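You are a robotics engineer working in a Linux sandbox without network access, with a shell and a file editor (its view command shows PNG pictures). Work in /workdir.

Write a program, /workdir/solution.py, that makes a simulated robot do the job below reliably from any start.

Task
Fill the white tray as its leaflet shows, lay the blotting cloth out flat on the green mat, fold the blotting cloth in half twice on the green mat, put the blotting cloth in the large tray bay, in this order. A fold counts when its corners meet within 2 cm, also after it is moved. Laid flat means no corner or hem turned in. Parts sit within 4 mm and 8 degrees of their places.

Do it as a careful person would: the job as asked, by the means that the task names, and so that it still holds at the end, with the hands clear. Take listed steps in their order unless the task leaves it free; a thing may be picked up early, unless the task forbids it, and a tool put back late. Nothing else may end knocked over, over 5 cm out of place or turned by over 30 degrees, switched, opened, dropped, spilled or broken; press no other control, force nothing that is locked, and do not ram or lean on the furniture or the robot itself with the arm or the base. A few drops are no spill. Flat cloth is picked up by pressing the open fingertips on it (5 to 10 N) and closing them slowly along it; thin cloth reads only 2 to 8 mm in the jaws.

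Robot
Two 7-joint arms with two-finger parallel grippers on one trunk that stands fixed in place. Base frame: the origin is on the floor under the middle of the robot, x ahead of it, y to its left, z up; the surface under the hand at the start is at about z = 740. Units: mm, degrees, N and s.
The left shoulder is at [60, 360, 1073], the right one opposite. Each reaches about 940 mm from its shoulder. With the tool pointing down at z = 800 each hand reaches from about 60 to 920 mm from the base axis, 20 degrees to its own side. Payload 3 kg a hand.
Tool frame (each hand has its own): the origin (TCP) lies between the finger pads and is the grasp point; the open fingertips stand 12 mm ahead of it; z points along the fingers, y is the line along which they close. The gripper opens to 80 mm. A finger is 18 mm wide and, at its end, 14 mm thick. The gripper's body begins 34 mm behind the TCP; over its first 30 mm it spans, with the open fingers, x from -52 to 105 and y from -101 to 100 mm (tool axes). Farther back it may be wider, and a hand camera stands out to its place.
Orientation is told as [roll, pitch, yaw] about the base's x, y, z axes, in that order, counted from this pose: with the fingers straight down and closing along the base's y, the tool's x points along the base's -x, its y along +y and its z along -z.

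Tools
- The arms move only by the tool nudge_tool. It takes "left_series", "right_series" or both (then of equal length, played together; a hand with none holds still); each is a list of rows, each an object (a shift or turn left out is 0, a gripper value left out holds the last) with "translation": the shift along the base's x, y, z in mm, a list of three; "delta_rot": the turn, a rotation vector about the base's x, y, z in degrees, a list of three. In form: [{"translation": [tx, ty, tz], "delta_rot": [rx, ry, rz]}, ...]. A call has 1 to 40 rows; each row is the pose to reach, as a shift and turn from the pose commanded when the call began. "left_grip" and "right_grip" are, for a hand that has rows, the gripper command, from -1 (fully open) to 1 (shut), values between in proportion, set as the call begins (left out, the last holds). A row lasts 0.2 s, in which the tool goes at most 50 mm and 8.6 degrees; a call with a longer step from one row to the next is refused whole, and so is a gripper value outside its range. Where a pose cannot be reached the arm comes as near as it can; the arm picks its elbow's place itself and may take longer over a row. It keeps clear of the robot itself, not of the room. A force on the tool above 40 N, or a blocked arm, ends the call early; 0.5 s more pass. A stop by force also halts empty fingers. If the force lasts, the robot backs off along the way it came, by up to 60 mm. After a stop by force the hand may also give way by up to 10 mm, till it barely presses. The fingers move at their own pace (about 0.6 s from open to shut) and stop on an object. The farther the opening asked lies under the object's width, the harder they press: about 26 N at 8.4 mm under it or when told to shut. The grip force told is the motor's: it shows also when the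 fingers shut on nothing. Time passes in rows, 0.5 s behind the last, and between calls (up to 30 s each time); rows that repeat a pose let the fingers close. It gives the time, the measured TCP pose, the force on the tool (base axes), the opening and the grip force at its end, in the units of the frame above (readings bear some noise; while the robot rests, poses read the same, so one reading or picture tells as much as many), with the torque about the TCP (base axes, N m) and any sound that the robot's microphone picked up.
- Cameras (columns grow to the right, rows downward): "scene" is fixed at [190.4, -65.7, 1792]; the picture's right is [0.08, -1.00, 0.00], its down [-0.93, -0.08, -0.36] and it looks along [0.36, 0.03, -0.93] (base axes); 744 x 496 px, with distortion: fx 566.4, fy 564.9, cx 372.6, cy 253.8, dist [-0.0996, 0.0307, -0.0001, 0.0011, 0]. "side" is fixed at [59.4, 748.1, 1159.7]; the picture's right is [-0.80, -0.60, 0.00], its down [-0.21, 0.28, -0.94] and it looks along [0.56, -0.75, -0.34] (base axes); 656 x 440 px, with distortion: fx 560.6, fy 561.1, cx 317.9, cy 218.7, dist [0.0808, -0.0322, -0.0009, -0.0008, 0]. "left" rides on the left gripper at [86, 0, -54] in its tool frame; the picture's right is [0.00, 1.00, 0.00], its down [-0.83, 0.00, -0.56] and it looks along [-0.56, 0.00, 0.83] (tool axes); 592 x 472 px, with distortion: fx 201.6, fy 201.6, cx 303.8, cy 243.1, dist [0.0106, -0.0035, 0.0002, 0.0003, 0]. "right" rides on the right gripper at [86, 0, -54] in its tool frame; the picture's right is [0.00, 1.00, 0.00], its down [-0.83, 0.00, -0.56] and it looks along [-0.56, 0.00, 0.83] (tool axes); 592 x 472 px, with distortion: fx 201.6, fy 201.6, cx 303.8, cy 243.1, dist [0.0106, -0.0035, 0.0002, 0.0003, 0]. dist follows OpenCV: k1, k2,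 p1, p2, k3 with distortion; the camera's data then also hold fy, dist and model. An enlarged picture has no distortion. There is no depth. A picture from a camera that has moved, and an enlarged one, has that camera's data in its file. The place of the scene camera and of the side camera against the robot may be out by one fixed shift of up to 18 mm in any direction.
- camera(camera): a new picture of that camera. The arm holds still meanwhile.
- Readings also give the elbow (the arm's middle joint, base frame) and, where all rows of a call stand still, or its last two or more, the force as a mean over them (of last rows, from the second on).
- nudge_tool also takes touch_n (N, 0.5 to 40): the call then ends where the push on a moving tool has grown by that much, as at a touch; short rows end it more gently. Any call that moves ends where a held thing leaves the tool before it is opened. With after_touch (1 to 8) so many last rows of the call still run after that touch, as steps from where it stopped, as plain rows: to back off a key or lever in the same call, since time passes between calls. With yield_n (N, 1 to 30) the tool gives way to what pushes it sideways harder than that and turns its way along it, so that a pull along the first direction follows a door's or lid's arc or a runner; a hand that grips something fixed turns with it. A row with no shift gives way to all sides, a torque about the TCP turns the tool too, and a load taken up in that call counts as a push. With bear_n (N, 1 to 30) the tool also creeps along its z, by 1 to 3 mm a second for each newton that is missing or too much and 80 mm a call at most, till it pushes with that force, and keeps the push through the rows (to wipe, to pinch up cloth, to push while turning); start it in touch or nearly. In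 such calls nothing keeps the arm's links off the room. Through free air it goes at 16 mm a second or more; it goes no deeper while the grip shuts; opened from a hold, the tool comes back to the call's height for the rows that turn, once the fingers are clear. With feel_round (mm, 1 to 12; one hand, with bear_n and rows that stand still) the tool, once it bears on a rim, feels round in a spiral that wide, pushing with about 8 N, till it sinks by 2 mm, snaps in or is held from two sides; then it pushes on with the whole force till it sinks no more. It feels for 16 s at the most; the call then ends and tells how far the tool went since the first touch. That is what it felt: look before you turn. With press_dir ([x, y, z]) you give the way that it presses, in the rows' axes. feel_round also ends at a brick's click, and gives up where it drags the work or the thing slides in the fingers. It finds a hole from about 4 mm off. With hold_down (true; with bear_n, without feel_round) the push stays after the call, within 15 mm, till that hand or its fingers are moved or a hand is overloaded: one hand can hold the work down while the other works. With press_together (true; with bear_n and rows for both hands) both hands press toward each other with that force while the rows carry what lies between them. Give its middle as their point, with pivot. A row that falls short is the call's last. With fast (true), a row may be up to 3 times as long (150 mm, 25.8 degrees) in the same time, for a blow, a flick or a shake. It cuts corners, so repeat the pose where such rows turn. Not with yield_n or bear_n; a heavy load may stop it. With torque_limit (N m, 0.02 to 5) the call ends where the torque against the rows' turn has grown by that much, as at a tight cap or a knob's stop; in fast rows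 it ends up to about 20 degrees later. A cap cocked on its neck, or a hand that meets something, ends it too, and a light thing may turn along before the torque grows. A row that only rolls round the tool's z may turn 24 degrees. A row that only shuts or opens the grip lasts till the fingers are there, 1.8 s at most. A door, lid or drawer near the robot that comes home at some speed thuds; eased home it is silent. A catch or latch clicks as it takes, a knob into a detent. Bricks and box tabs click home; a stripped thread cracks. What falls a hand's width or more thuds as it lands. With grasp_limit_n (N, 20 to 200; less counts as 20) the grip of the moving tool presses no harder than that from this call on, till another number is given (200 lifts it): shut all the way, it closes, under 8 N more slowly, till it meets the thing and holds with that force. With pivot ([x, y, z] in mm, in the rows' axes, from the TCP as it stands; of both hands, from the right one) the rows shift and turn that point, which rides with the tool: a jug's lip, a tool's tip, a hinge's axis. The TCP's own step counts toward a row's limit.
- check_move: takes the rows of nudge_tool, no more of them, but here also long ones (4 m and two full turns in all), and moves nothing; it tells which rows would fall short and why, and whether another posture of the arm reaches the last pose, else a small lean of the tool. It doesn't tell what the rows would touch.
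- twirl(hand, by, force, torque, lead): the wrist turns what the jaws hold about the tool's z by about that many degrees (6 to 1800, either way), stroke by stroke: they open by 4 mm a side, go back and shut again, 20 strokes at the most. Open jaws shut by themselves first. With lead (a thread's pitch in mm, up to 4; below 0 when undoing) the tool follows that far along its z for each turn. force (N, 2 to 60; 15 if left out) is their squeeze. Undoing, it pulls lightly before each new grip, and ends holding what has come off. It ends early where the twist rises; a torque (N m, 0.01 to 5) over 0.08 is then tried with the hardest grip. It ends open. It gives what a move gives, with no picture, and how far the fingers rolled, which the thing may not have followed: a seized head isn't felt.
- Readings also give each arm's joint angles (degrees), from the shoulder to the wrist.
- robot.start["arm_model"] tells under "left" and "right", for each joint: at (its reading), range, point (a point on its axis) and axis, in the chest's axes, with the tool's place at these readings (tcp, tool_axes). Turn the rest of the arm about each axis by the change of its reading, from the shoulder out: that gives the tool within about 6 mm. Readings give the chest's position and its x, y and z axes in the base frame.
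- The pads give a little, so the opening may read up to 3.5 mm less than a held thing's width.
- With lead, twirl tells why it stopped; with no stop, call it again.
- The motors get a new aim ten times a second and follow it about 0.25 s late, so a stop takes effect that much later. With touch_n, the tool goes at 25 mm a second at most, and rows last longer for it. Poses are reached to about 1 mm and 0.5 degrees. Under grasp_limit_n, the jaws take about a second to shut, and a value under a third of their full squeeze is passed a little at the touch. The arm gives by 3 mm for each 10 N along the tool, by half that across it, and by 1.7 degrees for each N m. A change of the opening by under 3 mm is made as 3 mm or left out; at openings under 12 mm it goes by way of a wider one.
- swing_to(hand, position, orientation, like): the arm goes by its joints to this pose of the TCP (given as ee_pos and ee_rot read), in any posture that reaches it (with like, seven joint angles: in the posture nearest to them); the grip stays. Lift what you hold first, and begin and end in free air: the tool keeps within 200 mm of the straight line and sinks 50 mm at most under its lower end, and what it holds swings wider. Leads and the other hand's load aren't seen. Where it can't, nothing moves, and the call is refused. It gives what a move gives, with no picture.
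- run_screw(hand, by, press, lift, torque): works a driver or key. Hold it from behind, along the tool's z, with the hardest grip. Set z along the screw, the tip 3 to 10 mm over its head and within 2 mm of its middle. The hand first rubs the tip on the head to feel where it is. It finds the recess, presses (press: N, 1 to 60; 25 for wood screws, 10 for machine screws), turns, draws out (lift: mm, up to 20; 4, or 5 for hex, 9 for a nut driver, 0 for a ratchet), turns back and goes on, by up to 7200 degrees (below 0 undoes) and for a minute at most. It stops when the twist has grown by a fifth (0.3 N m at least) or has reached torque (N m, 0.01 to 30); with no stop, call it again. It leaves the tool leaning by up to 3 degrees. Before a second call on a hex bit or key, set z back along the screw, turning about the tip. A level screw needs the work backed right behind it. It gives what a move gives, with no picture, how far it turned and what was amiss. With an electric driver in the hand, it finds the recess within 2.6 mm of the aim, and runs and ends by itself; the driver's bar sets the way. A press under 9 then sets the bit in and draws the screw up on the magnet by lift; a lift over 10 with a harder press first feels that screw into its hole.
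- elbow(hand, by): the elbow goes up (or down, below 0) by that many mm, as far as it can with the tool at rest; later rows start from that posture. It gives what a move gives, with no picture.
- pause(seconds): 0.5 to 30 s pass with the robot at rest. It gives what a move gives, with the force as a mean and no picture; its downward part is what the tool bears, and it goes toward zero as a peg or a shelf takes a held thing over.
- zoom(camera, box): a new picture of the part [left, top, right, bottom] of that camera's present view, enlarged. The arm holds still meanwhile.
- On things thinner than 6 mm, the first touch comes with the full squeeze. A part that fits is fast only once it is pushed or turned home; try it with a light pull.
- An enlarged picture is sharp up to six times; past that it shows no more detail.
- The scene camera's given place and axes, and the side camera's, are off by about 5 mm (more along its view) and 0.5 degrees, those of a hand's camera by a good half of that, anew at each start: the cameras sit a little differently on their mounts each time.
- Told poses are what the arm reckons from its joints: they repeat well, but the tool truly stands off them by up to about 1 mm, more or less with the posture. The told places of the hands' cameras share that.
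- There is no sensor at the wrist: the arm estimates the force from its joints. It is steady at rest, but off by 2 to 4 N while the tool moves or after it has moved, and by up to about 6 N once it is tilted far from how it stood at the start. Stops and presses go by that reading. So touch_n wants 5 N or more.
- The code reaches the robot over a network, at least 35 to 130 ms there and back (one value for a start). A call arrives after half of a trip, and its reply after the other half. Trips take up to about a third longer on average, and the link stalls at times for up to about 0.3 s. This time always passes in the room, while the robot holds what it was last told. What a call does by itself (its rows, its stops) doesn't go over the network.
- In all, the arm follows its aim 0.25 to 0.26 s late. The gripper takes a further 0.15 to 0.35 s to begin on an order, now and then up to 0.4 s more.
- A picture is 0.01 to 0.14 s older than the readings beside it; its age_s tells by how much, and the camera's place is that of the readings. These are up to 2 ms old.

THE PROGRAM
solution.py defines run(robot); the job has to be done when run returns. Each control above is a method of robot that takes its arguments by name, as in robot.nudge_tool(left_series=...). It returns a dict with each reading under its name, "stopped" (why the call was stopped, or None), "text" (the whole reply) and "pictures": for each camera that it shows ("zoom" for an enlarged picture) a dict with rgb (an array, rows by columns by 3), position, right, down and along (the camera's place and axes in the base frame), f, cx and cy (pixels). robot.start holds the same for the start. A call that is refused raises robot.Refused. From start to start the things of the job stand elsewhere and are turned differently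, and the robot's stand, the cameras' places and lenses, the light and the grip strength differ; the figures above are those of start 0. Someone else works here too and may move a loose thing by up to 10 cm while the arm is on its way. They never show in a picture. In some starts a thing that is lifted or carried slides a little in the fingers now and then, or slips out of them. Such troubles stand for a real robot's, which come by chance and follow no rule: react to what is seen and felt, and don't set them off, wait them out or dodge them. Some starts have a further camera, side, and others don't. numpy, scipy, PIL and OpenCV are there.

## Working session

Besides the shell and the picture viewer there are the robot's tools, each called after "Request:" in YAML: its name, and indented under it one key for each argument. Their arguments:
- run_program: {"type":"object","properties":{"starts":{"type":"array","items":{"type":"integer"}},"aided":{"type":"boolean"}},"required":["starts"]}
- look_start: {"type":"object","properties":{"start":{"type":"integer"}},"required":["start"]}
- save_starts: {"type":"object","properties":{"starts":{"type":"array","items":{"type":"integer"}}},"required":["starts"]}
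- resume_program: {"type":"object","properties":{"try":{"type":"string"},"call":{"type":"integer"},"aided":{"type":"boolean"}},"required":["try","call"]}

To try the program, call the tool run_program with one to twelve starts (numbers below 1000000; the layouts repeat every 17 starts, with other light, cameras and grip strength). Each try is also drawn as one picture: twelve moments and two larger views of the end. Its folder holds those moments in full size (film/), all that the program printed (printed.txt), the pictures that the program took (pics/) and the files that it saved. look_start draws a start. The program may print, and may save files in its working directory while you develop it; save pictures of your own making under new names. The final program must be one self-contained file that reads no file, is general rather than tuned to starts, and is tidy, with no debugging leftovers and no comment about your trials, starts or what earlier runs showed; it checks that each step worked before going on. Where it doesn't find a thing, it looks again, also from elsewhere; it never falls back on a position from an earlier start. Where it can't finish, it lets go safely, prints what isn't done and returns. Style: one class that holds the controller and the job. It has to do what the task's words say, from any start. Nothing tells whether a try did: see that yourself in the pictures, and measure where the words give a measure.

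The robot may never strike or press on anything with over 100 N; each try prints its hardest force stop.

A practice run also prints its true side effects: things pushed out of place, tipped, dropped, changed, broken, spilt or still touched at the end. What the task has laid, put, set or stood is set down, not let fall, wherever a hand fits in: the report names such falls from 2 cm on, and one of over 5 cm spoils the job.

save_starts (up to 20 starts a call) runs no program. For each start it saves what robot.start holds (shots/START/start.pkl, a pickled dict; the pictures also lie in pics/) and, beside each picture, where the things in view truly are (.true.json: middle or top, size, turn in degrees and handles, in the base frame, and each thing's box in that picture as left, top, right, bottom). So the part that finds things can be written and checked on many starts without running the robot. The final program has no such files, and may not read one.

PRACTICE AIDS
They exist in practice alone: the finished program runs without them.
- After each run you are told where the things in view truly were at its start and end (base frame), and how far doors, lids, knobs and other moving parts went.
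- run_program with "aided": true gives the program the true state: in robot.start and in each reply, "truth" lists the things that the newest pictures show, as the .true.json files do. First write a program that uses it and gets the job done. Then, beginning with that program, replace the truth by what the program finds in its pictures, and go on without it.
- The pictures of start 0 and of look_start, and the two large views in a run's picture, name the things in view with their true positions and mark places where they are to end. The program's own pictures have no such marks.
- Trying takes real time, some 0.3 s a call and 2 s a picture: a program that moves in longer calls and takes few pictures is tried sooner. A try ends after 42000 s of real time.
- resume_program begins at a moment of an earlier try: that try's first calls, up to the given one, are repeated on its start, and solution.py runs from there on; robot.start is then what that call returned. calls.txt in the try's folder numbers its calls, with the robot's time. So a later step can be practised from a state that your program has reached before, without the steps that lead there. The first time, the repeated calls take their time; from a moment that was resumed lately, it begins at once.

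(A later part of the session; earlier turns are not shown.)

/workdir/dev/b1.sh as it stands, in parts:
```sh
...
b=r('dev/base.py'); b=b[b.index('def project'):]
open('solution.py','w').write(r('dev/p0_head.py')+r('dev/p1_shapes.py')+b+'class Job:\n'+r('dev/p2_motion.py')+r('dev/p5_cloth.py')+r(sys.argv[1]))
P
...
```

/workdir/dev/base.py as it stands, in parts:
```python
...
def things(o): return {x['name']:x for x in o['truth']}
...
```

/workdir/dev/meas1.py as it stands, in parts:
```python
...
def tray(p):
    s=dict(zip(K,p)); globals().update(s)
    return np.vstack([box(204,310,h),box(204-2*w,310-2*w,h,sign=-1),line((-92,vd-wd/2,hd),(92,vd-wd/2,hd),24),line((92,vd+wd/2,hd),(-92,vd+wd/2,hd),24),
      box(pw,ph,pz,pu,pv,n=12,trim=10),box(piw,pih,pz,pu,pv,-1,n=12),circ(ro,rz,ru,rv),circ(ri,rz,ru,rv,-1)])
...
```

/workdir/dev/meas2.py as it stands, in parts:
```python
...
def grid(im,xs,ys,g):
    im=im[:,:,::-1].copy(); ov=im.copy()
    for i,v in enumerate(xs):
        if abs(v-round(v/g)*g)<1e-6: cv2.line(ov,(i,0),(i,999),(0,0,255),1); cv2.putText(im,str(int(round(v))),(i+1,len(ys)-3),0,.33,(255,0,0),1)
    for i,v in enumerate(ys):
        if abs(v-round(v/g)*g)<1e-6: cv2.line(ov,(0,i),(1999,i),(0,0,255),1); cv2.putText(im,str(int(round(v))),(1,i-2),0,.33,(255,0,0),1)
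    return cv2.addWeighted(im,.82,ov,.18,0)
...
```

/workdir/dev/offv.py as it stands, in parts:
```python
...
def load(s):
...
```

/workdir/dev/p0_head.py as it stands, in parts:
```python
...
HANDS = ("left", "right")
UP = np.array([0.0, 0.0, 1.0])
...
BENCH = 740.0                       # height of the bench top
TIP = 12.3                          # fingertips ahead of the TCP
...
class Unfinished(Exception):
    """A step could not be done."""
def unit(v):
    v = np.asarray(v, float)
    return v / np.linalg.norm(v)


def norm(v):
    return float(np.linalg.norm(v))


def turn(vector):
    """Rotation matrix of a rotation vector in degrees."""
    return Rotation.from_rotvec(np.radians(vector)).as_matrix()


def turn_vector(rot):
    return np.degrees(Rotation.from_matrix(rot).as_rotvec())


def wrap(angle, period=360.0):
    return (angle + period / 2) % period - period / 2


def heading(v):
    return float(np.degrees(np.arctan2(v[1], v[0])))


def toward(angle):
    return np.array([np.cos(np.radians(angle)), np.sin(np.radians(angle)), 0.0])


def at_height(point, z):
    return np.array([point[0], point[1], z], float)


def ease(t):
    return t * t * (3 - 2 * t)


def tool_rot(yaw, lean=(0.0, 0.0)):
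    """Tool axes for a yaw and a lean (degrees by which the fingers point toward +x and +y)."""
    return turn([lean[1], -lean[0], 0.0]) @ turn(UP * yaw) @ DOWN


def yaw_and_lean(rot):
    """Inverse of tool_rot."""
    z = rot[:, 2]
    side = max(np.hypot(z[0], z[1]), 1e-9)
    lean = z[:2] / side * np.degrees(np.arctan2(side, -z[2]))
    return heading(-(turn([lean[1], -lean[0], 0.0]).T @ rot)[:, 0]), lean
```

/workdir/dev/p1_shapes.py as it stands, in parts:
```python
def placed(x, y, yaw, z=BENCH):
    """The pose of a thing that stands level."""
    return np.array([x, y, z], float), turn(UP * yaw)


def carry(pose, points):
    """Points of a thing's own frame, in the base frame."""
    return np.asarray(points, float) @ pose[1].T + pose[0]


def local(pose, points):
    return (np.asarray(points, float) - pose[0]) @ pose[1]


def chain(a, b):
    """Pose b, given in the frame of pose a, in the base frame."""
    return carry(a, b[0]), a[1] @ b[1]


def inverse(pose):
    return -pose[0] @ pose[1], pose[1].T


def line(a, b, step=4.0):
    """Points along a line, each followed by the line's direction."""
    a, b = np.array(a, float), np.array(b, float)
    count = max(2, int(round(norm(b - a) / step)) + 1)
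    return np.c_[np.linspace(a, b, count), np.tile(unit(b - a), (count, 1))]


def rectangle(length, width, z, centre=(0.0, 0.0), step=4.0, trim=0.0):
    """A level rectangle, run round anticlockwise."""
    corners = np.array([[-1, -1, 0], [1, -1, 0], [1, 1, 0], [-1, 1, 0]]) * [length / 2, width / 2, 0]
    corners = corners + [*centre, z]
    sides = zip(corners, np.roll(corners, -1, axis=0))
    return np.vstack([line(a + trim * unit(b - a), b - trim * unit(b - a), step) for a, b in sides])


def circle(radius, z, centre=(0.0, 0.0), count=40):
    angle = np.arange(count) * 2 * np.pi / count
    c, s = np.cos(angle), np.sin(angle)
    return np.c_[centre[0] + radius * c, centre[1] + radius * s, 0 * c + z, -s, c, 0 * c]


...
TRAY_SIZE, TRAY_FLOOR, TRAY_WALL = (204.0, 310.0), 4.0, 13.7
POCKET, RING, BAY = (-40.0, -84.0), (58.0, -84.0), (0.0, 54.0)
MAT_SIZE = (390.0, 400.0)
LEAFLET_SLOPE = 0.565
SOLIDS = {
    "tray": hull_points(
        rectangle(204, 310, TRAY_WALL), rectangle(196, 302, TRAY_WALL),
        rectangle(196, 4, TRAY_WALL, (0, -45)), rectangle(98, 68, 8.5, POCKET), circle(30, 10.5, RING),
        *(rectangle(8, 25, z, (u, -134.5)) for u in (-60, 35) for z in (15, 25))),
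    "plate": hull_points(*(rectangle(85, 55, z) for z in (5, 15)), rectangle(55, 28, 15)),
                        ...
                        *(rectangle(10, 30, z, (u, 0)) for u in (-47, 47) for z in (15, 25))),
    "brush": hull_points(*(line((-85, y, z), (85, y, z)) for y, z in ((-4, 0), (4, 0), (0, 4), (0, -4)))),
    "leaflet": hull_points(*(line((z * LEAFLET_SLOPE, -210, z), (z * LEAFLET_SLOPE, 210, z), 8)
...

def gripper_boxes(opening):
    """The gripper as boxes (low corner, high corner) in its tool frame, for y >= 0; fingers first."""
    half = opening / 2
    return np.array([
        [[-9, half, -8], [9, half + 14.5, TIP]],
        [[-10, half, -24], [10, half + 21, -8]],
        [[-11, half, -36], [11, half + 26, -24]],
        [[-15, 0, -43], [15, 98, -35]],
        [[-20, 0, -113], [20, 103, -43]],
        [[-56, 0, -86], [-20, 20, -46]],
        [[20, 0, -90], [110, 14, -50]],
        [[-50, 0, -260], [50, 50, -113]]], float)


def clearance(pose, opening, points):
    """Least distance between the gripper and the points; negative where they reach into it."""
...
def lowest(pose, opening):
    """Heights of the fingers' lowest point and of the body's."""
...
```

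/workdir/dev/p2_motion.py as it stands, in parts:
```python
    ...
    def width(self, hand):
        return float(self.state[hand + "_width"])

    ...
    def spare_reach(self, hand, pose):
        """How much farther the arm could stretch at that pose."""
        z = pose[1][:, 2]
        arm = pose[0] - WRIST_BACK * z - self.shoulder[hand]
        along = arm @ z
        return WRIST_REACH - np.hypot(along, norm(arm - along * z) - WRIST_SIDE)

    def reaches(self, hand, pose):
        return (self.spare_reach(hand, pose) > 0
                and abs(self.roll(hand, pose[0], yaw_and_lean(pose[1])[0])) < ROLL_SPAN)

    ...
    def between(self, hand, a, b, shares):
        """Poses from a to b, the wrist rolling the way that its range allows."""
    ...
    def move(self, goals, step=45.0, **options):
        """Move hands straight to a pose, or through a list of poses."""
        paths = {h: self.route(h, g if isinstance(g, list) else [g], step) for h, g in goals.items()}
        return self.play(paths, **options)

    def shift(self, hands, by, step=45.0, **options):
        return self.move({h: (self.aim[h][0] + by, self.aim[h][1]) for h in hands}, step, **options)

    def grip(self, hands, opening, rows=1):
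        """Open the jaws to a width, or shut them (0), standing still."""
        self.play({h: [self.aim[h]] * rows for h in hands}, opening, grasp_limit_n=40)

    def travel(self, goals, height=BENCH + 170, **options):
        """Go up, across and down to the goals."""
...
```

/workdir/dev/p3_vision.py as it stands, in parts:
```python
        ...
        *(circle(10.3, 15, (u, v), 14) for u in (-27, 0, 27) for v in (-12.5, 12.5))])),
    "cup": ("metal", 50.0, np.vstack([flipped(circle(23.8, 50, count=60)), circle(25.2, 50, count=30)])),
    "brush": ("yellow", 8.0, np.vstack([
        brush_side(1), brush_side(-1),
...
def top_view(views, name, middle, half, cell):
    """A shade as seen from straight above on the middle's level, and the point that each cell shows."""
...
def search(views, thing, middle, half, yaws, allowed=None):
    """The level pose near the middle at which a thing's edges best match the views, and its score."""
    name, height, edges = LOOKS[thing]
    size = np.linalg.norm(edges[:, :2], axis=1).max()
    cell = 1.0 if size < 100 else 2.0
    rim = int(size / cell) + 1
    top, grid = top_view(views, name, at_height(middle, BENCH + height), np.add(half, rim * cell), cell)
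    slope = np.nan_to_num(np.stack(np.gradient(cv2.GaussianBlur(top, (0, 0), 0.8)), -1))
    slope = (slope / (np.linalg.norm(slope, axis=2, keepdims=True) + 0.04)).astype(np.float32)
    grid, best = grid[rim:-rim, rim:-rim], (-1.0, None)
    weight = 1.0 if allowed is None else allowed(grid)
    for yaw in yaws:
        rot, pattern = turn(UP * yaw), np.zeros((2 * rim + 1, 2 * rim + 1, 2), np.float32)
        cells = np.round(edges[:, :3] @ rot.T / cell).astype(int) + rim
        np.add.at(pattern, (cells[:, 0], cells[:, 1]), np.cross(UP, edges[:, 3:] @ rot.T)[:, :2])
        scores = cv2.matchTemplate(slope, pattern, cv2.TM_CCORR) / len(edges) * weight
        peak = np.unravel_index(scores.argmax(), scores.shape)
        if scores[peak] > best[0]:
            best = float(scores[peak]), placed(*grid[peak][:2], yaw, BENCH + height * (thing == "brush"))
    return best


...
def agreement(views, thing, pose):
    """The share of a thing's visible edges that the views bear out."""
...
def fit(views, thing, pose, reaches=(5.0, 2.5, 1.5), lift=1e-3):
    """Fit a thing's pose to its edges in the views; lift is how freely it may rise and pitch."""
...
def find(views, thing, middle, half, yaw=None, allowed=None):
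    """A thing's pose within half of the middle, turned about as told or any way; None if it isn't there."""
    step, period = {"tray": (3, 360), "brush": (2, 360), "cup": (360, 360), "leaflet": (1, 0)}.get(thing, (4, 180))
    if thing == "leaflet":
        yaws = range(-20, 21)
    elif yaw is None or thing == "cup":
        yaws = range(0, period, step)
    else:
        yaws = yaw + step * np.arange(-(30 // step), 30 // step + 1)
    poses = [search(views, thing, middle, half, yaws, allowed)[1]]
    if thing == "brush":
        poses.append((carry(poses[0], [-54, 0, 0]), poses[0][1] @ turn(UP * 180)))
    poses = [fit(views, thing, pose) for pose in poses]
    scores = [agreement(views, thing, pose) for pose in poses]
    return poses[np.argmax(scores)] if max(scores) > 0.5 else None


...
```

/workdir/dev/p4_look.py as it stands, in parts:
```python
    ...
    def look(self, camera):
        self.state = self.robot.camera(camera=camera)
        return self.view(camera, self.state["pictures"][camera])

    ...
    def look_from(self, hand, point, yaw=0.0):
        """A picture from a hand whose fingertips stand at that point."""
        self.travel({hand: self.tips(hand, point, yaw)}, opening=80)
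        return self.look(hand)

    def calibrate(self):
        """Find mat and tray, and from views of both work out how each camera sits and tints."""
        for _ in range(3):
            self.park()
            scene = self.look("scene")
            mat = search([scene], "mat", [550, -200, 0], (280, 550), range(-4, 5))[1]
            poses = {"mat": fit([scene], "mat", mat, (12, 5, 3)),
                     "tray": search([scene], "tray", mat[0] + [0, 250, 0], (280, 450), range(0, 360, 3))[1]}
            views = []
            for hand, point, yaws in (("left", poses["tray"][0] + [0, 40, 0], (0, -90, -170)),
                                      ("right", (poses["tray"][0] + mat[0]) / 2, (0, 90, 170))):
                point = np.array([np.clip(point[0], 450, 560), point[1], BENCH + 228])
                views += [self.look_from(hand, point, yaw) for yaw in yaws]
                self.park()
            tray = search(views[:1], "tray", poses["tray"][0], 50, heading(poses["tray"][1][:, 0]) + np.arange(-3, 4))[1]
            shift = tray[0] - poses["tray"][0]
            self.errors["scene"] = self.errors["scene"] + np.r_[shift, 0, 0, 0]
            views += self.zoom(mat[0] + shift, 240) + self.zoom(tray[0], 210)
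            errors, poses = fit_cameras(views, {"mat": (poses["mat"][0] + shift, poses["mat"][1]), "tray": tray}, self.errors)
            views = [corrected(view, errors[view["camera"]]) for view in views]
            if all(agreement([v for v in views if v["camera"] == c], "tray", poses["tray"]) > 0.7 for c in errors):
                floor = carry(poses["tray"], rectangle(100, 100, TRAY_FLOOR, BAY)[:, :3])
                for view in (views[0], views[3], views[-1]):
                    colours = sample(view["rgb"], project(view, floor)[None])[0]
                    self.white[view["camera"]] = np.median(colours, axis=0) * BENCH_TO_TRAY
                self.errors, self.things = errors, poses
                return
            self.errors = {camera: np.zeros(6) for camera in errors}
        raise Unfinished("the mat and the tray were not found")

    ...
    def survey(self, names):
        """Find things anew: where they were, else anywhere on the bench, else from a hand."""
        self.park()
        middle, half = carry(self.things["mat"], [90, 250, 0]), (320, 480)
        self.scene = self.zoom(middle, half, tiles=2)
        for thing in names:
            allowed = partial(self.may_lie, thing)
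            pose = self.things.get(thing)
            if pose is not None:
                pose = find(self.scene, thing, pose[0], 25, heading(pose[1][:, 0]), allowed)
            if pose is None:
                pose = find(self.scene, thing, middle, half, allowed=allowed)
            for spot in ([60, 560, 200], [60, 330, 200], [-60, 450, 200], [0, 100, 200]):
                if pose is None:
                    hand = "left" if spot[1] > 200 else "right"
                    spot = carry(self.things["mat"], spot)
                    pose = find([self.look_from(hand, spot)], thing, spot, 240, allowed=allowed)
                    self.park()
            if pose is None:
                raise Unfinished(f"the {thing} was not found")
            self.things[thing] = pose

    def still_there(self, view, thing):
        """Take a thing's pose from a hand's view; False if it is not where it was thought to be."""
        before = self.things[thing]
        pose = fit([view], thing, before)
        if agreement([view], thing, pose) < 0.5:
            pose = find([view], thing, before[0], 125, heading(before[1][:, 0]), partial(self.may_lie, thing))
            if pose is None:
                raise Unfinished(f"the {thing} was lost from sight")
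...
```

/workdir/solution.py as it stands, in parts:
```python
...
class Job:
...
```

```bash
cd /workdir && python3 - <<'E'
s=open('dev/p3_vision.py').read()
s=s.replace('circle(25.2, 50, count=30)','circle(25.2, 50, count=20)')
s=s.replace('"brush": ("yellow", 8.0,','"brush": ("yellow", 0.0,')
s=s.replace("top_view(views, name, at_height(middle, BENCH + height), np","top_view(views, name, middle + UP * height, np")
s=s.replace('''placed(*grid[peak][:2], yaw, BENCH + height * (thing == "brush"))''','''placed(*grid[peak][:2], yaw, middle[2])''')
s=s.replace("if max(scores) > 0.5 else None","if max(scores) > 0.58 else None")
open('dev/p3_vision.py','w').write(s)
s=open('dev/p4_look.py').read()
s=s.replace('''"mat", [550, -200, 0],''','''"mat", np.array([550, -200, BENCH]),''')
s=s.replace('''            if pose is not None:
                pose = find(self.scene, thing, pose[0], 25, heading(pose[1][:, 0]), allowed)
            if pose is None:
                pose = find(self.scene, thing, middle, half, allowed=allowed)
''','''            level = UP * 8 * (thing == "brush")
            if pose is not None:
                pose = find(self.scene, thing, pose[0], 25, heading(pose[1][:, 0]))
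            if pose is None:
                pose = find(self.scene, thing, middle + level, half, allowed=allowed)
''')
s=s.replace('''([60, 560, 200], [60, 330, 200], [-60, 450, 200], [0, 100, 200])''','''([60, 560, 0], [60, 330, 0], [-60, 450, 0], [0, 100, 0])''')
s=s.replace('''find([self.look_from(hand, spot)], thing, spot, 240, allowed=allowed)''','''find([self.look_from(hand, spot + UP * 200)], thing, spot + level, 240, allowed=allowed)''')
s=s.replace('''                raise Unfinished(f"the {thing} was not found")
            self.things[thing] = pose
''','''                raise Unfinished(f"the {thing} was not found")
            self.remember(thing, pose)

    def remember(self, thing, pose):
        """Note a thing's pose; what has been put in the tray goes with it."""
        if thing == "tray":
            for part in self.filled:
                self.things[part] = chain(pose, chain(inverse(self.things["tray"]), self.things[part]))
        self.things[thing] = pose
''')
s=s.replace('''        self.things[thing] = pose
        return norm(pose[0] - before[0]) < 5''','''        self.remember(thing, pose)
        return norm(pose[0] - before[0]) < 5

    def measure_brush(self):
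        """The brush may rest on other things: views from two sides give its height and slope."""
        pose = self.things["brush"]
        hand = "left" if pose[0][1] > -20 else "right"
        side = 1 if hand == "left" else -1
        foot = at_height(carry(pose, [-25, 0, 0]), BENCH)
        views = [self.look_from(hand, foot + [-60, 0, 115]), self.look_from(hand, foot + [-15, 0, 140], -90 * side)]
        pose = fit(views + self.scene, "brush", pose, (14, 8, 4, 2, 1.5), lift=12)
        if min(agreement([view], "brush", pose) for view in views) < 0.4:
            raise Unfinished("the brush was lost from sight")
        self.things["brush"] = pose''')
open('dev/p4_look.py','w').write(s)
s=open('dev/p1_shapes.py').read()
s=s.replace('''MAT_SIZE =''','''PLACES = {"plate": (*POCKET, TRAY_FLOOR), "cup": (*RING, TRAY_FLOOR), "brush": (0.0, -134.5, 21.7)}
MAT_SIZE =''')
s=s.replace('''def gripper_boxes''','''# For each part: its width in the jaws, their opening to take it, and their opening to let it go.
JAWS = {"plate": (55, 70, 63), "cup": (49, 72, 62), "brush": (8, 20, 18)}


def gripper_boxes''')
s=s.replace('''(0, 4), (0, -4)))),''','''(0, 4), (0, -4)))),''')
open('dev/p1_shapes.py','w').write(s)
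E
cat > dev/p6_parts.py <<'E'

    # ---------------------------------------------------------------- planning grasps

    def obstacles(self, *but):
        return np.vstack([carry(pose, SOLIDS[name]) for name, pose in self.things.items()
                          if name in SOLIDS and name not in but])

    @staticmethod
    def room(pose, opening, points):
        """The gripper's clearance at a pose and on its way down to it."""
        gaps = [clearance((pose[0] + UP * rise, pose[1]), opening, points) for rise in (0, 20)]
        return min(gaps + [lowest(pose, opening)[1] - BENCH - 12])

    def strain(self, hand, pose):
        """What it costs the arm to hold a pose; infinite where it can't."""
        if not self.reaches(hand, pose):
            return np.inf
        yaw, lean = yaw_and_lean(pose[1])
        return (0.1 * norm(lean) + 0.05 * max(0, abs(self.roll(hand, pose[0], yaw)) - 90)
                + 0.1 * max(0, 15 - self.spare_reach(hand, pose)))

    def grasps(self, thing):
        """Ways to take a part, each as its cost, the gripper's pose and the part's pose in the gripper."""
        pose = self.things[thing]
        offsets, spins, rolls = {
            "plate": ((0, -10, 10, -18, 18), (0, 180), (0,)),
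            "cup": ((0,), range(0, 360, 15), (0,)),
            "brush": (range(-70, 51, 10), (0, 180), (0, -4, 4, -8, 8, -12, 12, -18, 18))}[thing]
        for offset, spin, pitch, roll in product(offsets, spins, (0, -8, 8, -16, 16, -24, 24), rolls):
            yaw = heading(pose[1][:, 0]) + spin
            rot = tool_rot(yaw, (pitch * toward(yaw) + roll * toward(yaw + 90))[:2])
            if thing == "brush":
                tcp = carry(pose, [offset, 0, 0]) - (TIP - 4.5) * rot[:, 2]
                shallow = max(0.0, BENCH + 0.4 - lowest((tcp, rot), 12)[0])
                tcp, axis = tcp - shallow * rot[:, 2], pose[1][:, 0]
                across = unit(np.cross(axis, rot[:, 2]))
                part = pose[0], np.c_[axis, across, np.cross(axis, across)]
                cost = 0.06 * abs(offset - 5) + 0.2 * abs(roll) + 2 * shallow if shallow < 3.2 else np.inf
            else:
                point = carry(pose, [offset, 0, 8.5 if thing == "plate" else 24])
                tcp = point - TIP * rot[:, 2]
                tcp = tcp + UP * (point[2] - lowest((tcp, rot), 0)[0])
                part = pose if thing == "plate" else placed(*pose[0][:2], yaw, pose[0][2])
                cost = 0.2 * abs(offset)
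            if cost < np.inf:
                yield cost + 0.1 * abs(pitch), (tcp, rot), chain(inverse((tcp, rot)), part)

    def places(self, thing):
        """The poses in which a part sits in the tray as the leaflet shows."""
        spins = {"plate": (0, 180), "cup": range(0, 360, 15), "brush": (0,)}[thing]
        return [chain(self.things["tray"], (np.array(PLACES[thing]), turn(UP * spin))) for spin in spins]

    def spare_places(self, thing):
        """Free spots on the mat, to put a part down for a while."""
        spots = carry(self.things["mat"], list(product((-80, 0, 80), (80, 20, -40, -100), [4.5 * (thing == "brush")])))
        free = [spot for spot in spots if np.linalg.norm((self.obstacles(thing) - spot)[:, :2], axis=1).min() > 110]
        return [(spot, turn(UP * yaw)) for spot in free[:4] for yaw in range(0, 360, 45)]

    def plan(self, thing, places):
        """The best hand, gripper pose, hold and place (by its number) to move a part; None if there is none."""
        points, picks, best = self.obstacles(thing), [], (np.inf, None)
        for cost, pose, held in self.grasps(thing):
            costs = {hand: cost + self.strain(hand, pose) for hand in HANDS}
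            if min(costs.values()) < np.inf and (gap := self.room(pose, JAWS[thing][1], points)) > 0.5:
                picks += [(costs[hand] + max(0, 6 - gap), hand, pose, held) for hand in HANDS]
        for cost, hand, pose, held in sorted(picks, key=lambda pick: pick[0]):
            for number, place in enumerate(places):
                end = chain(place, inverse(held))
                total = cost + self.strain(hand, end) + 0.004 * norm(turn_vector(end[1] @ pose[1].T))
                if total < best[0] and (gap := self.room((end[0] + UP * 3, end[1]), JAWS[thing][2], points)) > 0.5:
                    total += max(0, 3 - gap)
                    best = min(best, (total, (hand, pose, held, number)), key=lambda option: option[0])
        return best[1]

    # ---------------------------------------------------------------- moving parts

    def hover(self, hand, thing, pose, opening, height):
        """Stand over a pose at a thing and look; returns the pose set right by what the hand sees."""
        fixed = chain(inverse(self.things[thing]), pose)
        self.travel({hand: (at_height(pose[0], BENCH + height), pose[1])}, opening=opening)
        if not self.still_there(self.look(hand), thing):
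            raise Unfinished(f"the {thing} has been moved")
        return chain(self.things[thing], fixed)

    def lower(self, hand, pose):
        """Go down to a pose, gently at the end; returns how far short of it something stopped the hand."""
        if self.move({hand: [(at_height(pose[0], self.aim[hand][0][2]), pose[1]), (pose[0] + UP * 14, pose[1])]}, 14):
            self.move({hand: pose}, 4, touch_n=7)
        return self.pose(hand)[0][2] - pose[0][2]

    def holds(self, hand, thing):
        return -5 < self.width(hand) - JAWS[thing][0] < 3.5

    def carry_part(self, hand, thing, held, goal):
        """Carry a part to a pose of the gripper, as low as the things in the way allow."""
        start, points = self.aim[hand], self.obstacles(thing)
        low, high = SOLIDS[thing].min(axis=0) - 10, SOLIDS[thing].max(axis=0) + [10, 10, 100]
        shares = np.linspace(0, 1, 17)
        for rise, late in product((0, 15, 35, 60, 110), (1, 2.5)):
            ends = [(at_height(point, max(start[0][2], goal[0][2]) + rise), rot) for point, rot in (start, goal)]
            path = [(a[0], b[1]) for a, b in zip(self.between(hand, *ends, ease(shares)),
                                                 self.between(hand, *ends, ease(shares) ** late))]
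            inside = (local(chain(pose, held), points) for pose in path[3:])
            if (all(clearance(pose, JAWS[thing][0], points) > 8 for pose in path[3:])
                    and not any(((low < near) & (near < high)).all(axis=1).any() for near in inside)):
                break
        short = norm(goal[0] - start[0]) < 10 and norm(turn_vector(goal[1] @ start[1].T)) < 5
        if not self.move({hand: goal if short else path + [goal]}, 30) or not self.holds(hand, thing):
            raise Unfinished(f"the {thing} left the fingers")

    def hold_seen(self, view, hand, thing, held):
        """The part's pose in the gripper, as the hand's camera sees it."""
        pose = fit([view], thing, chain(self.pose(hand), held), (9, 4, 2, 1.5), lift=4)
        seen = chain(inverse(self.pose(hand)), pose)
        print('hold', thing, (seen[0] - held[0]).round(1), turn_vector(seen[1] @ held[1].T).round(1), round(agreement([view], thing, pose), 2))
        return held

    def move_part(self, thing, places):
        """Take a part and set it down at one of its places. Returns False if no grasp can do that."""
        plan = self.plan(thing, places(thing))
        if plan is None:
            return False
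        hand, pose, held, number = plan
        pose = self.hover(hand, thing, pose, JAWS[thing][1], 85 if thing == "cup" else 60)
        if self.lower(hand, pose) > 3:
            raise Unfinished(f"something lies in the way to the {thing}")
        self.grip([hand], 0)
        if not self.holds(hand, thing):
            raise Unfinished(f"the {thing} was not caught")
        self.shift([hand], UP * 32, 8)
        for _ in range(5):
            goal = chain(places(thing)[number], inverse(held))
            self.carry_part(hand, thing, held, (goal[0] + UP * 30, goal[1]))
            view = self.look(hand)
            held = self.hold_seen(view, hand, thing, held)
            if places != self.places or self.still_there(view, "tray"):
                break
        goal = chain(places(thing)[number], inverse(held))
        short = self.lower(hand, (goal[0] + UP * (1.0 if thing == "plate" else 0), goal[1]))
        print('short', round(short, 1), self.width(hand))
        self.things[thing] = chain(self.pose(hand), held)
        self.grip([hand], JAWS[thing][2], 3)
        self.shift([hand], UP * 45, 12)
        return True

    def rake(self, thing, spots, opening, distance):
        """Draw a thing away from the leaflet, the fingertips behind it. Returns False if they fit nowhere."""
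        pull, points, options = -self.things["leaflet"][1][:, 0], self.obstacles(), []
        others = self.obstacles(thing, "leaflet")
        for (spot, cost), hand, pitch, gap in product(spots, HANDS, range(0, 25, 4), (11, 13, 16)):
            rot = tool_rot(heading(-pull), -pull[:2] * pitch)
            tcp = spot - pull * gap - TIP * rot[:, 2]
            pose = tcp + UP * (spot[2] - lowest((tcp, rot), opening)[0]), rot
            by = pull * (gap - 9 + distance(spot))
            room = min(self.room(pose, opening, points), clearance((pose[0] + by, rot), opening, others))
            if room > 0.3:
                options.append((cost + self.strain(hand, pose) + 2 * max(0, 4 - room), hand, pose, by))
        cost, hand, pose, by = min(options, key=lambda option: option[0], default=(np.inf,) * 4)
        if cost == np.inf:
            return False
        if self.lower(hand, self.hover(hand, thing, pose, opening, 60)) > 3:
            raise Unfinished(f"the fingers did not get behind the {thing}")
        self.shift([hand], by, 4)
        self.shift([hand], -pull * 3 + UP * 45, 12)
        return True

    def draw_out(self, thing):
        """Make room for the gripper's body between a part and the leaflet."""
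        pose, leaflet = self.things[thing], self.things["leaflet"]
        pull = -leaflet[1][:, 0]

        def lacking(point, wanted):
            return max(12.0, wanted + local(leaflet, point)[0])

        if thing != "brush":
            far = (carry(pose, SOLIDS[thing]) - pose[0]) @ -pull
            return self.rake(thing, [(pose[0] - pull * far.max() + UP * 8, 0)], 30, lambda p: lacking(pose[0], 84))
        others, spots = self.obstacles("brush", "leaflet"), []
        for s in range(-60, 56, 5):
            spot = carry(pose, [s, 0, 0])
            swept = carry(pose, line((s - 14, 0, 0), (85, 0, 0))[:, :3] if s > 0 else line((-85, 0, 0), (s + 14, 0, 0))[:, :3])
            swept = np.vstack([swept + pull * k * (lacking(spot, 76) + 22) for k in (0.4, 0.7, 1)])
            if np.linalg.norm((swept[:, None] - others)[..., :2], axis=2).min() > 6:
                spots.append((spot - pull * 4.5 - UP * min(6.0, spot[2] - BENCH - 1.5), 0.03 * abs(s)))
        if self.rake("brush", spots, 0, lambda spot: lacking(spot, 72)):
            return True
        posts = carry(self.things["rest"], rectangle(104, 30, 12)[:, :3])
        spot = posts.mean(axis=0) - pull * ((posts - posts.mean(axis=0)) @ -pull).max()
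        return self.rake("rest", [(spot, 0)], 80, lambda spot: 36)

    def brush_lies_on(self, thing):
        brush = local(self.things[thing], carry(self.things["brush"], SOLIDS["brush"]))
        return (np.abs(brush[:, :2]) < SOLIDS[thing].max(axis=0)[:2] + 2).all(axis=1) & (brush[:, 2] > 12), \
            (np.abs(brush[:, :2]) < SOLIDS[thing].max(axis=0)[:2] + 2).all(axis=1)

    def misplaced(self, thing):
        """Whether a part, as last seen, is off its place in the tray."""
        point, rot = chain(inverse(self.things["tray"]), self.things[thing])
        angle = {"plate": wrap(heading(rot[:, 0]), 180), "cup": 0, "brush": heading(rot[:, 0])}[thing]
        print('off', thing, (point - PLACES[thing]).round(1), round(angle, 1))
        return norm((point - PLACES[thing])[:2]) > 2.8 or abs(angle) > 5

    def fetch(self, thing):
        """One step toward getting a part into the tray."""
        if thing == "plate" and self.brush_lies_on("plate")[1].any():
            self.measure_brush()
            if self.brush_lies_on("plate")[0].any():
                return self.move_part("brush", self.spare_places) or self.draw_out("brush")
        if thing == "brush":
            self.measure_brush()
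        return (self.move_part(thing, self.places) or self.move_part(thing, self.spare_places)
                or self.draw_out(thing))

    def fill_tray(self):
        self.survey(["tray", "leaflet", "rest", *PLACES])
        for thing in PLACES:
            for _ in range(8):
                if not self.misplaced(thing):
                    break
                try:
                    if not self.fetch(thing):
                        raise Unfinished(f"no way to take the {thing} was found")
                except Unfinished as trouble:
                    print(f"Trying again: {trouble}.")
                    self.let_go()
                self.survey(["tray", "leaflet", "rest", *PLACES])
            else:
                raise Unfinished(f"the {thing} is not in its place")
            self.filled.append(thing)

    def let_go(self):
        """Set down whatever the hands hold, open them and lift them clear."""
        for hand in HANDS:
            point, rot = self.aim[hand]
            if 2 < self.width(hand) < 58 and self.state[hand + "_finger_force"] > 5:
                self.move({hand: (at_height(point, BENCH + TIP + 2), rot)}, 5, touch_n=6)
                self.grip([hand], self.width(hand) + 14, 3)
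E
cat > dev/offp.py <<'E'
import sys,pickle,time,numpy as np
sys.path.insert(0,'/workdir/dev')
r=lambda n:open('/workdir/dev/'+n).read()
exec(r('p0_head.py')+r('p1_shapes.py')+r('p3_vision.py')+'class Job:\n'+r('p2_motion.py')+r('p4_look.py')+r('p5_cloth.py')+r('p6_parts.py'))
J=Job(); J.shoulder={"left":np.array([60,360,1073.]),"right":np.array([60,-360,1073.])}
L=pickle.load(open('/workdir/dev/layouts.pkl','rb')); np.set_printoptions(precision=0,suppress=True)
E
cat > /tmp/t7.py <<'E'
exec(open('dev/offp.py').read())
for s,(W,b) in L.items():
    J.things=dict(W); J.filled=[]; o=f'{s}:'; t0=time.time()
    if s in(3,5,8):
        z0,z1=b['foot_top_z']; J.things['brush']=(W['brush'][0],W['brush'][1]@turn([0,{3:-11,5:10,8:-14}[s],0]))
    def show(t,pl):
        p=J.plan(t,pl(t))
        if p is None: return None
        h,pose,held,n=p; return f" {t[:2]}{'' if pl==J.places else '*'} {h[0]} lean{yaw_and_lean(pose[1])[1]} s{local(J.things[t],pose[0]+7*pose[1][:,2])[0]:.0f} gap{J.room(pose,JAWS[t][1],J.obstacles(t)):.0f}"
    J.hover=lambda h,t,p,op,he:(globals().update(R=f" RAKE {t} {h[0]} lean{yaw_and_lean(p[1])[1]} s{local(J.things[t],p[0])[0]:.0f} gap{J.room(p,op,J.obstacles()):.1f}"),p)[1]
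    J.lower=lambda *a:0; J.shift=lambda *a:0
    for t in (['brush'] if s in(3,5) else [])+['plate','cup']+([] if s in(3,5) else ['brush']):
        R=' NONE'; x=show(t,J.places) or show(t,J.spare_places) or (J.draw_out(t),R)[1]; o+=x+' |'
        J.things[t]=J.places(t)[0]
    print(o,round(time.time()-t0))
E
export OMP_NUM_THREADS=1; python3 /tmp/t7.py
```

```text
1: pl l lean[0. 0.] s0 gap20 | cu l lean[0. 0.] s0 gap40 | RAKE brush l lean[8. 0.] s7 gap5.3 | 2
2: pl l lean[0. 0.] s0 gap17 | cu l lean[0. 0.] s0 gap19 | RAKE brush l lean[ 8. -0.] s-2 gap6.0 | 3
3: br l lean[0. 0.] s-30 gap12 | pl l lean[ 0. 16.] s9 gap31 | cu l lean[0. 0.] s0 gap40 | 3
5: br* l lean[18.  3.] s-0 gap8 | RAKE plate l lean[12.  0.] s-1 gap4.5 | cu l lean[0. 0.] s0 gap23 | 4
6: pl l lean[0. 0.] s0 gap29 | cu l lean[0. 0.] s0 gap40 | RAKE rest l lean[12. -0.] s10 gap4.1 | 1
7: pl l lean[0. 0.] s0 gap25 | cu l lean[0. 0.] s0 gap40 | br r lean[11. 13.] s10 gap8 | 1
8: pl l lean[0. 0.] s0 gap21 | cu l lean[0. 0.] s0 gap40 | br l lean[ 5. -8.] s0 gap4 | 1
9: pl l lean[-2. -8.] s-1 gap2 | cu l lean[0. 0.] s0 gap40 | RAKE brush l lean[20. -1.] s4 gap5.7 | 2
10: pl l lean[0. 0.] s0 gap4 | cu l lean[0. 0.] s0 gap28 | RAKE brush l lean[ 4. -0.] s-4 gap4.3 | 3
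13: pl l lean[ 2. -8.] s-1 gap5 | cu l lean[0. 0.] s0 gap40 | RAKE brush l lean[ 8. -0.] s32 gap6.0 | 2
15: pl l lean[0. 0.] s0 gap15 | cu l lean[ 8. -3.] s-0 gap40 | br l lean[ 8. -2.] s-40 gap4 | 1
16: pl l lean[0. 0.] s0 gap17 | cu l lean[0. 0.] s0 gap31 | br l lean[0. 0.] s-40 gap8 | 1
```

```bash
cd /workdir
cat > dev/p7_main.py <<'E'

    # ---------------------------------------------------------------- the job

    def __init__(self, robot):
        self.robot, self.state = robot, robot.start
        self.aim = {hand: self.pose(hand) for hand in HANDS}
        self.shoulder = {"left": np.array([60.0, 360.0, 1073.0]), "right": np.array([60.0, -360.0, 1073.0])}
        self.errors = {camera: np.zeros(6) for camera in ("scene", *HANDS)}
        self.white, self.things, self.scene, self.filled = {}, {}, [], []
E
cat > dev/mk.sh <<'E'
#!/bin/bash
# mk.sh [test file]: build solution.py; the test file is appended inside the class (overrides)
cd /workdir/dev
{ cat p0_head.py p1_shapes.py p3_vision.py; echo 'class Job:'; cat p2_motion.py p4_look.py p6_parts.py p5_cloth.py p7_main.py; [ -n "$1" ] && cat ../$1; printf '\n\ndef run(robot):\n    Job(robot).run()\n'; } > ../solution.py
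cd ..; python3 -m py_compile solution.py && wc -l solution.py
E
cat > dev/t_fill.py <<'E'
    def run(self):
        import traceback, time
        np.set_printoptions(suppress=True)
        misplaced=self.misplaced
        try:
            self.calibrate(); self.fill_tray()
        except Exception as e:
            print(traceback.format_exc()[-400:] if not isinstance(e,Unfinished) else e)
        T={t['name']:t for t in self.robot.camera(camera='scene')['truth']}; tr=T['build-up tray']; tr=placed(*tr['centre'][:2],tr['yaw'])
        print('END',[((local(tr,T[n]['centre'])-PLACES[k]).round().tolist(),round(wrap(T[n]['yaw']-heading(tr[1][:,0])))) for k,n in(('plate','welled mixing plate'),('cup','rinsing cup'),('brush','build-up brush')) if n in T],self.state['time_s'])
E
python3 - <<'E'
s=open('/workdir/dev/p6_parts.py').read()
s=s.replace("        print('off', thing, (point - PLACES[thing]).round(1), round(angle, 1))\n","        if norm(point - PLACES[thing]) < 30: print('off', thing, (point - PLACES[thing]).round(1), round(angle, 1))\n")
open('/workdir/dev/p6_parts.py','w').write(s)
E
bash dev/mk.sh dev/t_fill.py
```

```text
1181 solution.py
```

Request:
run_program:
  starts: [0,3,5,6]
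  aided: true

```text
start 0: the program crashed; ended at 9 s after 5 calls; force stops 0; side effects: none; picture: runs/036_start0/film.png
truly, at the start (base frame, mm): build-up tray middle [523.0, 42.0, 752.0], turned 110.0 degrees; welled mixing plate middle [729.0, 245.0, 747.0], turned 1.0 degrees; rinsing cup middle [709.0, 353.0, 765.0], turned -118.0 degrees; build-up brush middle [740.0, 14.0, 763.0], turned -89.0 degrees; blotting cloth middle [522.0, 296.0, 742.0], its own corners [[376.0, 333.0, 741.0], [398.0, 206.0, 741.0], [655.0, 198.0, 741.0], [606.0, 227.0, 752.0]], 59% lying open; green mat top [555.0, -255.0, 740.0], turned -90.0 degrees; large tray bay top [472.0, 24.0, 744.0], turned 110.0 degrees; premolar section middle [800.0, -103.0, 762.0], turned -90.0 degrees; premolar die middle [800.0, -144.0, 760.0], turned -90.0 degrees; wooden brush rest middle [739.0, 27.0, 752.0], turned -89.0 degrees; incisor section middle [801.0, -186.0, 763.0], turned -90.0 degrees; molar die middle [800.0, -228.0, 760.0], turned -90.0 degrees; double molar section middle [845.0, -102.0, 762.0], turned -90.0 degrees; canine die middle [845.0, -144.0, 760.0], turned -90.0 degrees; single molar section middle [845.0, -186.0, 762.0], turned -90.0 degrees
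truly, at the end (base frame, mm): build-up tray middle [523.0, 42.0, 752.0], turned 110.0 degrees; welled mixing plate middle [729.0, 245.0, 747.0], turned 1.0 degrees; rinsing cup middle [709.0, 353.0, 765.0], turned -118.0 degrees; build-up brush middle [740.0, 14.0, 763.0], turned -89.0 degrees; blotting cloth middle [522.0, 296.0, 742.0], its own corners [[376.0, 333.0, 741.0], [398.0, 206.0, 741.0], [655.0, 198.0, 741.0], [606.0, 227.0, 752.0]], 59% lying open; green mat top [555.0, -255.0, 740.0], turned -90.0 degrees; large tray bay top [472.0, 24.0, 744.0], turned 110.0 degrees; wooden brush rest middle [739.0, 27.0, 752.0], turned -89.0 degrees; premolar section middle [800.0, -103.0, 762.0], turned -90.0 degrees; premolar die middle [800.0, -144.0, 760.0], turned -90.0 degrees; double molar section middle [845.0, -102.0, 762.0], turned -90.0 degrees; incisor section middle [801.0, -186.0, 763.0], turned -90.0 degrees; canine die middle [845.0, -144.0, 760.0], turned -90.0 degrees
^^^^^^^^^^^^^^^^^^^^^^^^^^^^^^^^^^^^
  File "solution.py", line 582, in view
    "mount": self.pose(camera)[1] if camera in HANDS else np.eye(3),
             ~~~~~~~~~^^^^^^^^
  File "solution.py", line 438, in pose
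    rot = Rotation.from_euler("xyz", self.state[hand + "_ee_rot"], degrees=True).as_matrix()
                                     ~~~~~~~~~~^^^^^^^^^^^^^^^^^^
KeyError: 'left_ee_rot'

Traceback (most recent call last):
  File "solution.py", line 1181, in run
    Job(robot).run()
    ~~~~~~~~~~~~~~^^
  File "solution.py", line 1177, in run
    print('END',[((local(tr,T[n]['centre'])-PLACES[k]).round().tolist(),round(wrap(T[n]['yaw']-heading(tr[1][:,0])))) for k,n in(('plate','welled mixing plate'),('cup','rinsing cup'),('brush','build-up brush')) if n in T],self.state['time_s'])
                                                                                                                                                                                                                              ~~~~~~~~~~^^^^^^^^^^
KeyError: 'time_s'

start 3: the program crashed; ended at 9 s after 5 calls; force stops 0; side effects: none; picture: runs/036_start3/film.png
truly, at the start (base frame, mm): build-up tray middle [418.0, -139.0, 752.0], turned 174.0 degrees; welled mixing plate middle [666.0, 179.0, 747.0], turned 90.0 degrees; rinsing cup middle [685.0, 291.0, 765.0], turned 95.0 degrees; build-up brush middle [669.0, 133.0, 759.0], turned 117.0 degrees; blotting cloth middle [404.0, 193.0, 743.0], its own corners [[260.0, 232.0, 741.0], [279.0, 105.0, 741.0], [535.0, 93.0, 741.0], [487.0, 123.0, 752.0]], 59% lying open; green mat top [455.0, -355.0, 740.0], turned -90.0 degrees; large tray bay top [413.0, -193.0, 744.0], turned 174.0 degrees; wooden brush rest middle [645.0, -23.0, 752.0], turned -90.0 degrees; premolar section middle [700.0, -203.0, 762.0], turned -90.0 degrees; premolar die middle [700.0, -244.0, 760.0], turned -90.0 degrees; incisor section middle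 [701.0, -286.0, 763.0], turned -90.0 degrees; molar die middle [700.0, -328.0, 760.0], turned -90.0 degrees; double molar section middle [745.0, -202.0, 762.0], turned -90.0 degrees; canine die middle [745.0, -244.0, 760.0], turned -90.0 degrees; single molar section middle [745.0, -286.0, 762.0], turned -90.0 degrees; build-up tray leaflet middle [865.0, 75.0, 873.0], turned -96.0 degrees
truly, at the end (base frame, mm): build-up tray middle [418.0, -139.0, 752.0], turned 174.0 degrees; welled mixing plate middle [666.0, 179.0, 747.0], turned 90.0 degrees; rinsing cup middle [685.0, 291.0, 765.0], turned 95.0 degrees; build-up brush middle [669.0, 133.0, 759.0], turned 117.0 degrees; blotting cloth middle [404.0, 193.0, 743.0], its own corners [[260.0, 232.0, 741.0], [279.0, 105.0, 741.0], [535.0, 93.0, 741.0], [487.0, 123.0, 752.0]], 59% lying open; green mat top [455.0, -355.0, 740.0], turned -90.0 degrees; large tray bay top [413.0, -193.0, 744.0], turned 174.0 degrees; wooden brush rest middle [645.0, -23.0, 752.0], turned -90.0 degrees; premolar section middle [700.0, -203.0, 762.0], turned -90.0 degrees; premolar die middle [700.0, -244.0, 760.0], turned -90.0 degrees; double molar section middle [745.0, -202.0, 762.0], turned -90.0 degrees; incisor section middle [701.0, -286.0, 763.0], turned -90.0 degrees; canine die middle [745.0, -244.0, 760.0], turned -90.0 degrees; ball nut middle [535.0, -727.0, 752.0], turned -90.0 degrees; ball nut middle [535.0, -593.0, 752.0], turned -90.0 degrees; molar die middle [700.0, -328.0, 760.0], turned -90.0 degrees
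^^^^^^^^^^^^^^^^^^^^^^^^^^^^^^^^^^^^
  File "solution.py", line 582, in view
    "mount": self.pose(camera)[1] if camera in HANDS else np.eye(3),
             ~~~~~~~~~^^^^^^^^
  File "solution.py", line 438, in pose
    rot = Rotation.from_euler("xyz", self.state[hand + "_ee_rot"], degrees=True).as_matrix()
                                     ~~~~~~~~~~^^^^^^^^^^^^^^^^^^
KeyError: 'left_ee_rot'

Traceback (most recent call last):
  File "solution.py", line 1181, in run
    Job(robot).run()
    ~~~~~~~~~~~~~~^^
  File "solution.py", line 1177, in run
    print('END',[((local(tr,T[n]['centre'])-PLACES[k]).round().tolist(),round(wrap(T[n]['yaw']-heading(tr[1][:,0])))) for k,n in(('plate','welled mixing plate'),('cup','rinsing cup'),('brush','build-up brush')) if n in T],self.state['time_s'])
                                                                                                                                                                                                                              ~~~~~~~~~~^^^^^^^^^^
KeyError: 'time_s'

start 5: the program crashed; ended at 9 s after 5 calls; force stops 0; side effects: none; picture: runs/036_start5/film.png
truly, at the start (base frame, mm): build-up tray middle [523.0, -11.0, 752.0], turned 85.0 degrees; welled mixing plate middle [746.0, 240.0, 747.0], turned -90.0 degrees; rinsing cup middle [715.0, 365.0, 765.0], turned -61.0 degrees; build-up brush middle [758.0, 158.0, 753.0], turned -81.0 degrees; blotting cloth middle [522.0, 296.0, 742.0], its own corners [[376.0, 333.0, 741.0], [398.0, 206.0, 741.0], [655.0, 198.0, 741.0], [606.0, 227.0, 752.0]], 59% lying open; green mat top [555.0, -255.0, 740.0], turned -90.0 degrees; large tray bay top [470.0, -6.0, 744.0], turned 85.0 degrees; premolar section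 middle [800.0, -103.0, 762.0], turned -90.0 degrees; premolar die middle [800.0, -144.0, 760.0], turned -90.0 degrees; build-up tray leaflet middle [894.0, 176.0, 873.0], turned -88.0 degrees; wooden brush rest middle [745.0, 77.0, 752.0], turned -90.0 degrees; incisor section middle [801.0, -186.0, 763.0], turned -90.0 degrees; molar die middle [800.0, -228.0, 760.0], turned -90.0 degrees; double molar section middle [845.0, -102.0, 762.0], turned -90.0 degrees; canine die middle [845.0, -144.0, 760.0], turned -90.0 degrees; single molar section middle [845.0, -186.0, 762.0], turned -90.0 degrees
truly, at the end (base frame, mm): build-up tray middle [523.0, -11.0, 752.0], turned 85.0 degrees; welled mixing plate middle [746.0, 240.0, 747.0], turned -90.0 degrees; rinsing cup middle [715.0, 365.0, 765.0], turned -61.0 degrees; build-up brush middle [758.0, 158.0, 753.0], turned -81.0 degrees; blotting cloth middle [522.0, 296.0, 742.0], its own corners [[376.0, 333.0, 741.0], [398.0, 206.0, 741.0], [655.0, 198.0, 741.0], [606.0, 227.0, 752.0]], 59% lying open; green mat top [555.0, -255.0, 740.0], turned -90.0 degrees; large tray bay top [470.0, -6.0, 744.0], turned 85.0 degrees; wooden brush rest middle [745.0, 77.0, 752.0], turned -90.0 degrees; premolar section middle [800.0, -103.0, 762.0], turned -90.0 degrees; premolar die middle [800.0, -144.0, 760.0], turned -90.0 degrees; double molar section middle [845.0, -102.0, 762.0], turned -90.0 degrees; incisor section middle [801.0, -186.0, 763.0], turned -90.0 degrees; canine die middle [845.0, -144.0, 760.0], turned -90.0 degrees; molar die middle [800.0, -228.0, 760.0], turned -90.0 degrees; build-up tray leaflet middle [894.0, 176.0, 873.0], turned -88.0 degrees; die rack middle [845.0, -165.0, 753.0], turned -90.0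 degrees
^^^^^^^^^^^^^^^^^^^^^^^^^^^^^^^^^^^^
  File "solution.py", line 582, in view
    "mount": self.pose(camera)[1] if camera in HANDS else np.eye(3),
             ~~~~~~~~~^^^^^^^^
  File "solution.py", line 438, in pose
    rot = Rotation.from_euler("xyz", self.state[hand + "_ee_rot"], degrees=True).as_matrix()
                                     ~~~~~~~~~~^^^^^^^^^^^^^^^^^^
KeyError: 'left_ee_rot'

Traceback (most recent call last):
  File "solution.py", line 1181, in run
    Job(robot).run()
    ~~~~~~~~~~~~~~^^
  File "solution.py", line 1177, in run
    print('END',[((local(tr,T[n]['centre'])-PLACES[k]).round().tolist(),round(wrap(T[n]['yaw']-heading(tr[1][:,0])))) for k,n in(('plate','welled mixing plate'),('cup','rinsing cup'),('brush','build-up brush')) if n in T],self.state['time_s'])
                                                                                                                                                                                                                              ~~~~~~~~~~^^^^^^^^^^
KeyError: 'time_s'

start 6: the program crashed; ended at 10 s after 5 calls; force stops 0; side effects: none; picture: runs/036_start6/film.png
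truly, at the start (base frame, mm): build-up tray middle [590.0, 57.0, 752.0], turned -89.0 degrees; welled mixing plate middle [766.0, 308.0, 747.0], turned 26.0 degrees; rinsing cup middle [797.0, 404.0, 765.0], turned 142.0 degrees; build-up brush middle [841.0, 77.0, 744.0], turned 104.0 degrees; blotting cloth middle [576.0, 355.0, 743.0], its own corners [[433.0, 399.0, 741.0], [448.0, 271.0, 741.0], [704.0, 251.0, 741.0], [657.0, 282.0, 752.0]], 60% lying open; green mat top [605.0, -205.0, 740.0], turned -90.0 degrees; large tray bay top [644.0, 58.0, 744.0], turned -89.0 degrees; incisor section middle [851.0, -136.0, 763.0], turned -90.0 degrees; molar die middle [850.0, -178.0, 760.0], turned -90.0 degrees; premolar die middle [850.0, -94.0, 760.0], turned -90.0 degrees; premolar section middle [850.0, -52.0, 762.0], turned -90.0 degrees; single molar section middle [895.0, -136.0, 762.0], turned -90.0 degrees; canine section middle [895.0, -178.0, 763.0], turned -90.0 degrees; canine die middle [895.0, -94.0, 760.0], turned -90.0 degrees; die rack middle [895.0, -115.0, 753.0], turned -90.0 degrees; double molar section middle [895.0, -52.0, 762.0], turned -90.0 degrees
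truly, at the end (base frame, mm): build-up tray middle [590.0, 57.0, 752.0], turned -89.0 degrees; welled mixing plate middle [766.0, 308.0, 747.0], turned 26.0 degrees; rinsing cup middle [797.0, 404.0, 765.0], turned 142.0 degrees; build-up brush middle [841.0, 77.0, 744.0], turned 104.0 degrees; blotting cloth middle [576.0, 355.0, 743.0], its own corners [[433.0, 399.0, 741.0], [448.0, 271.0, 741.0], [704.0, 251.0, 741.0], [657.0, 282.0, 752.0]], 60% lying open; green mat top [605.0, -205.0, 740.0], turned -90.0 degrees; large tray bay top [644.0, 58.0, 744.0], turned -89.0 degrees; wooden brush rest middle [797.0, 80.0, 752.0], turned -76.0 degrees; premolar section middle [850.0, -52.0, 762.0], turned -90.0 degrees; premolar die middle [850.0, -94.0, 760.0], turned -90.0 degrees; double molar section middle [895.0, -52.0, 762.0], turned -90.0 degrees; incisor section middle [851.0, -136.0, 763.0], turned -90.0 degrees; canine die middle [895.0, -94.0, 760.0], turned -90.0 degrees; molar die middle [850.0, -178.0, 760.0], turned -90.0 degrees; build-up tray leaflet middle [959.0, 230.0, 873.0], turned -90.0 degrees
^^^^^^^^^^^^^^^^^^^^^^^^^^^^^^^^^^^^
  File "solution.py", line 582, in view
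    "mount": self.pose(camera)[1] if camera in HANDS else np.eye(3),
             ~~~~~~~~~^^^^^^^^
  File "solution.py", line 438, in pose
    rot = Rotation.from_euler("xyz", self.state[hand + "_ee_rot"], degrees=True).as_matrix()
                                     ~~~~~~~~~~^^^^^^^^^^^^^^^^^^
KeyError: 'left_ee_rot'

Traceback (most recent call last):
  File "solution.py", line 1181, in run
    Job(robot).run()
    ~~~~~~~~~~~~~~^^
  File "solution.py", line 1177, in run
    print('END',[((local(tr,T[n]['centre'])-PLACES[k]).round().tolist(),round(wrap(T[n]['yaw']-heading(tr[1][:,0])))) for k,n in(('plate','welled mixing plate'),('cup','rinsing cup'),('brush','build-up brush')) if n in T],self.state['time_s'])
                                                                                                                                                                                                                              ~~~~~~~~~~^^^^^^^^^^
KeyError: 'time_s'
```

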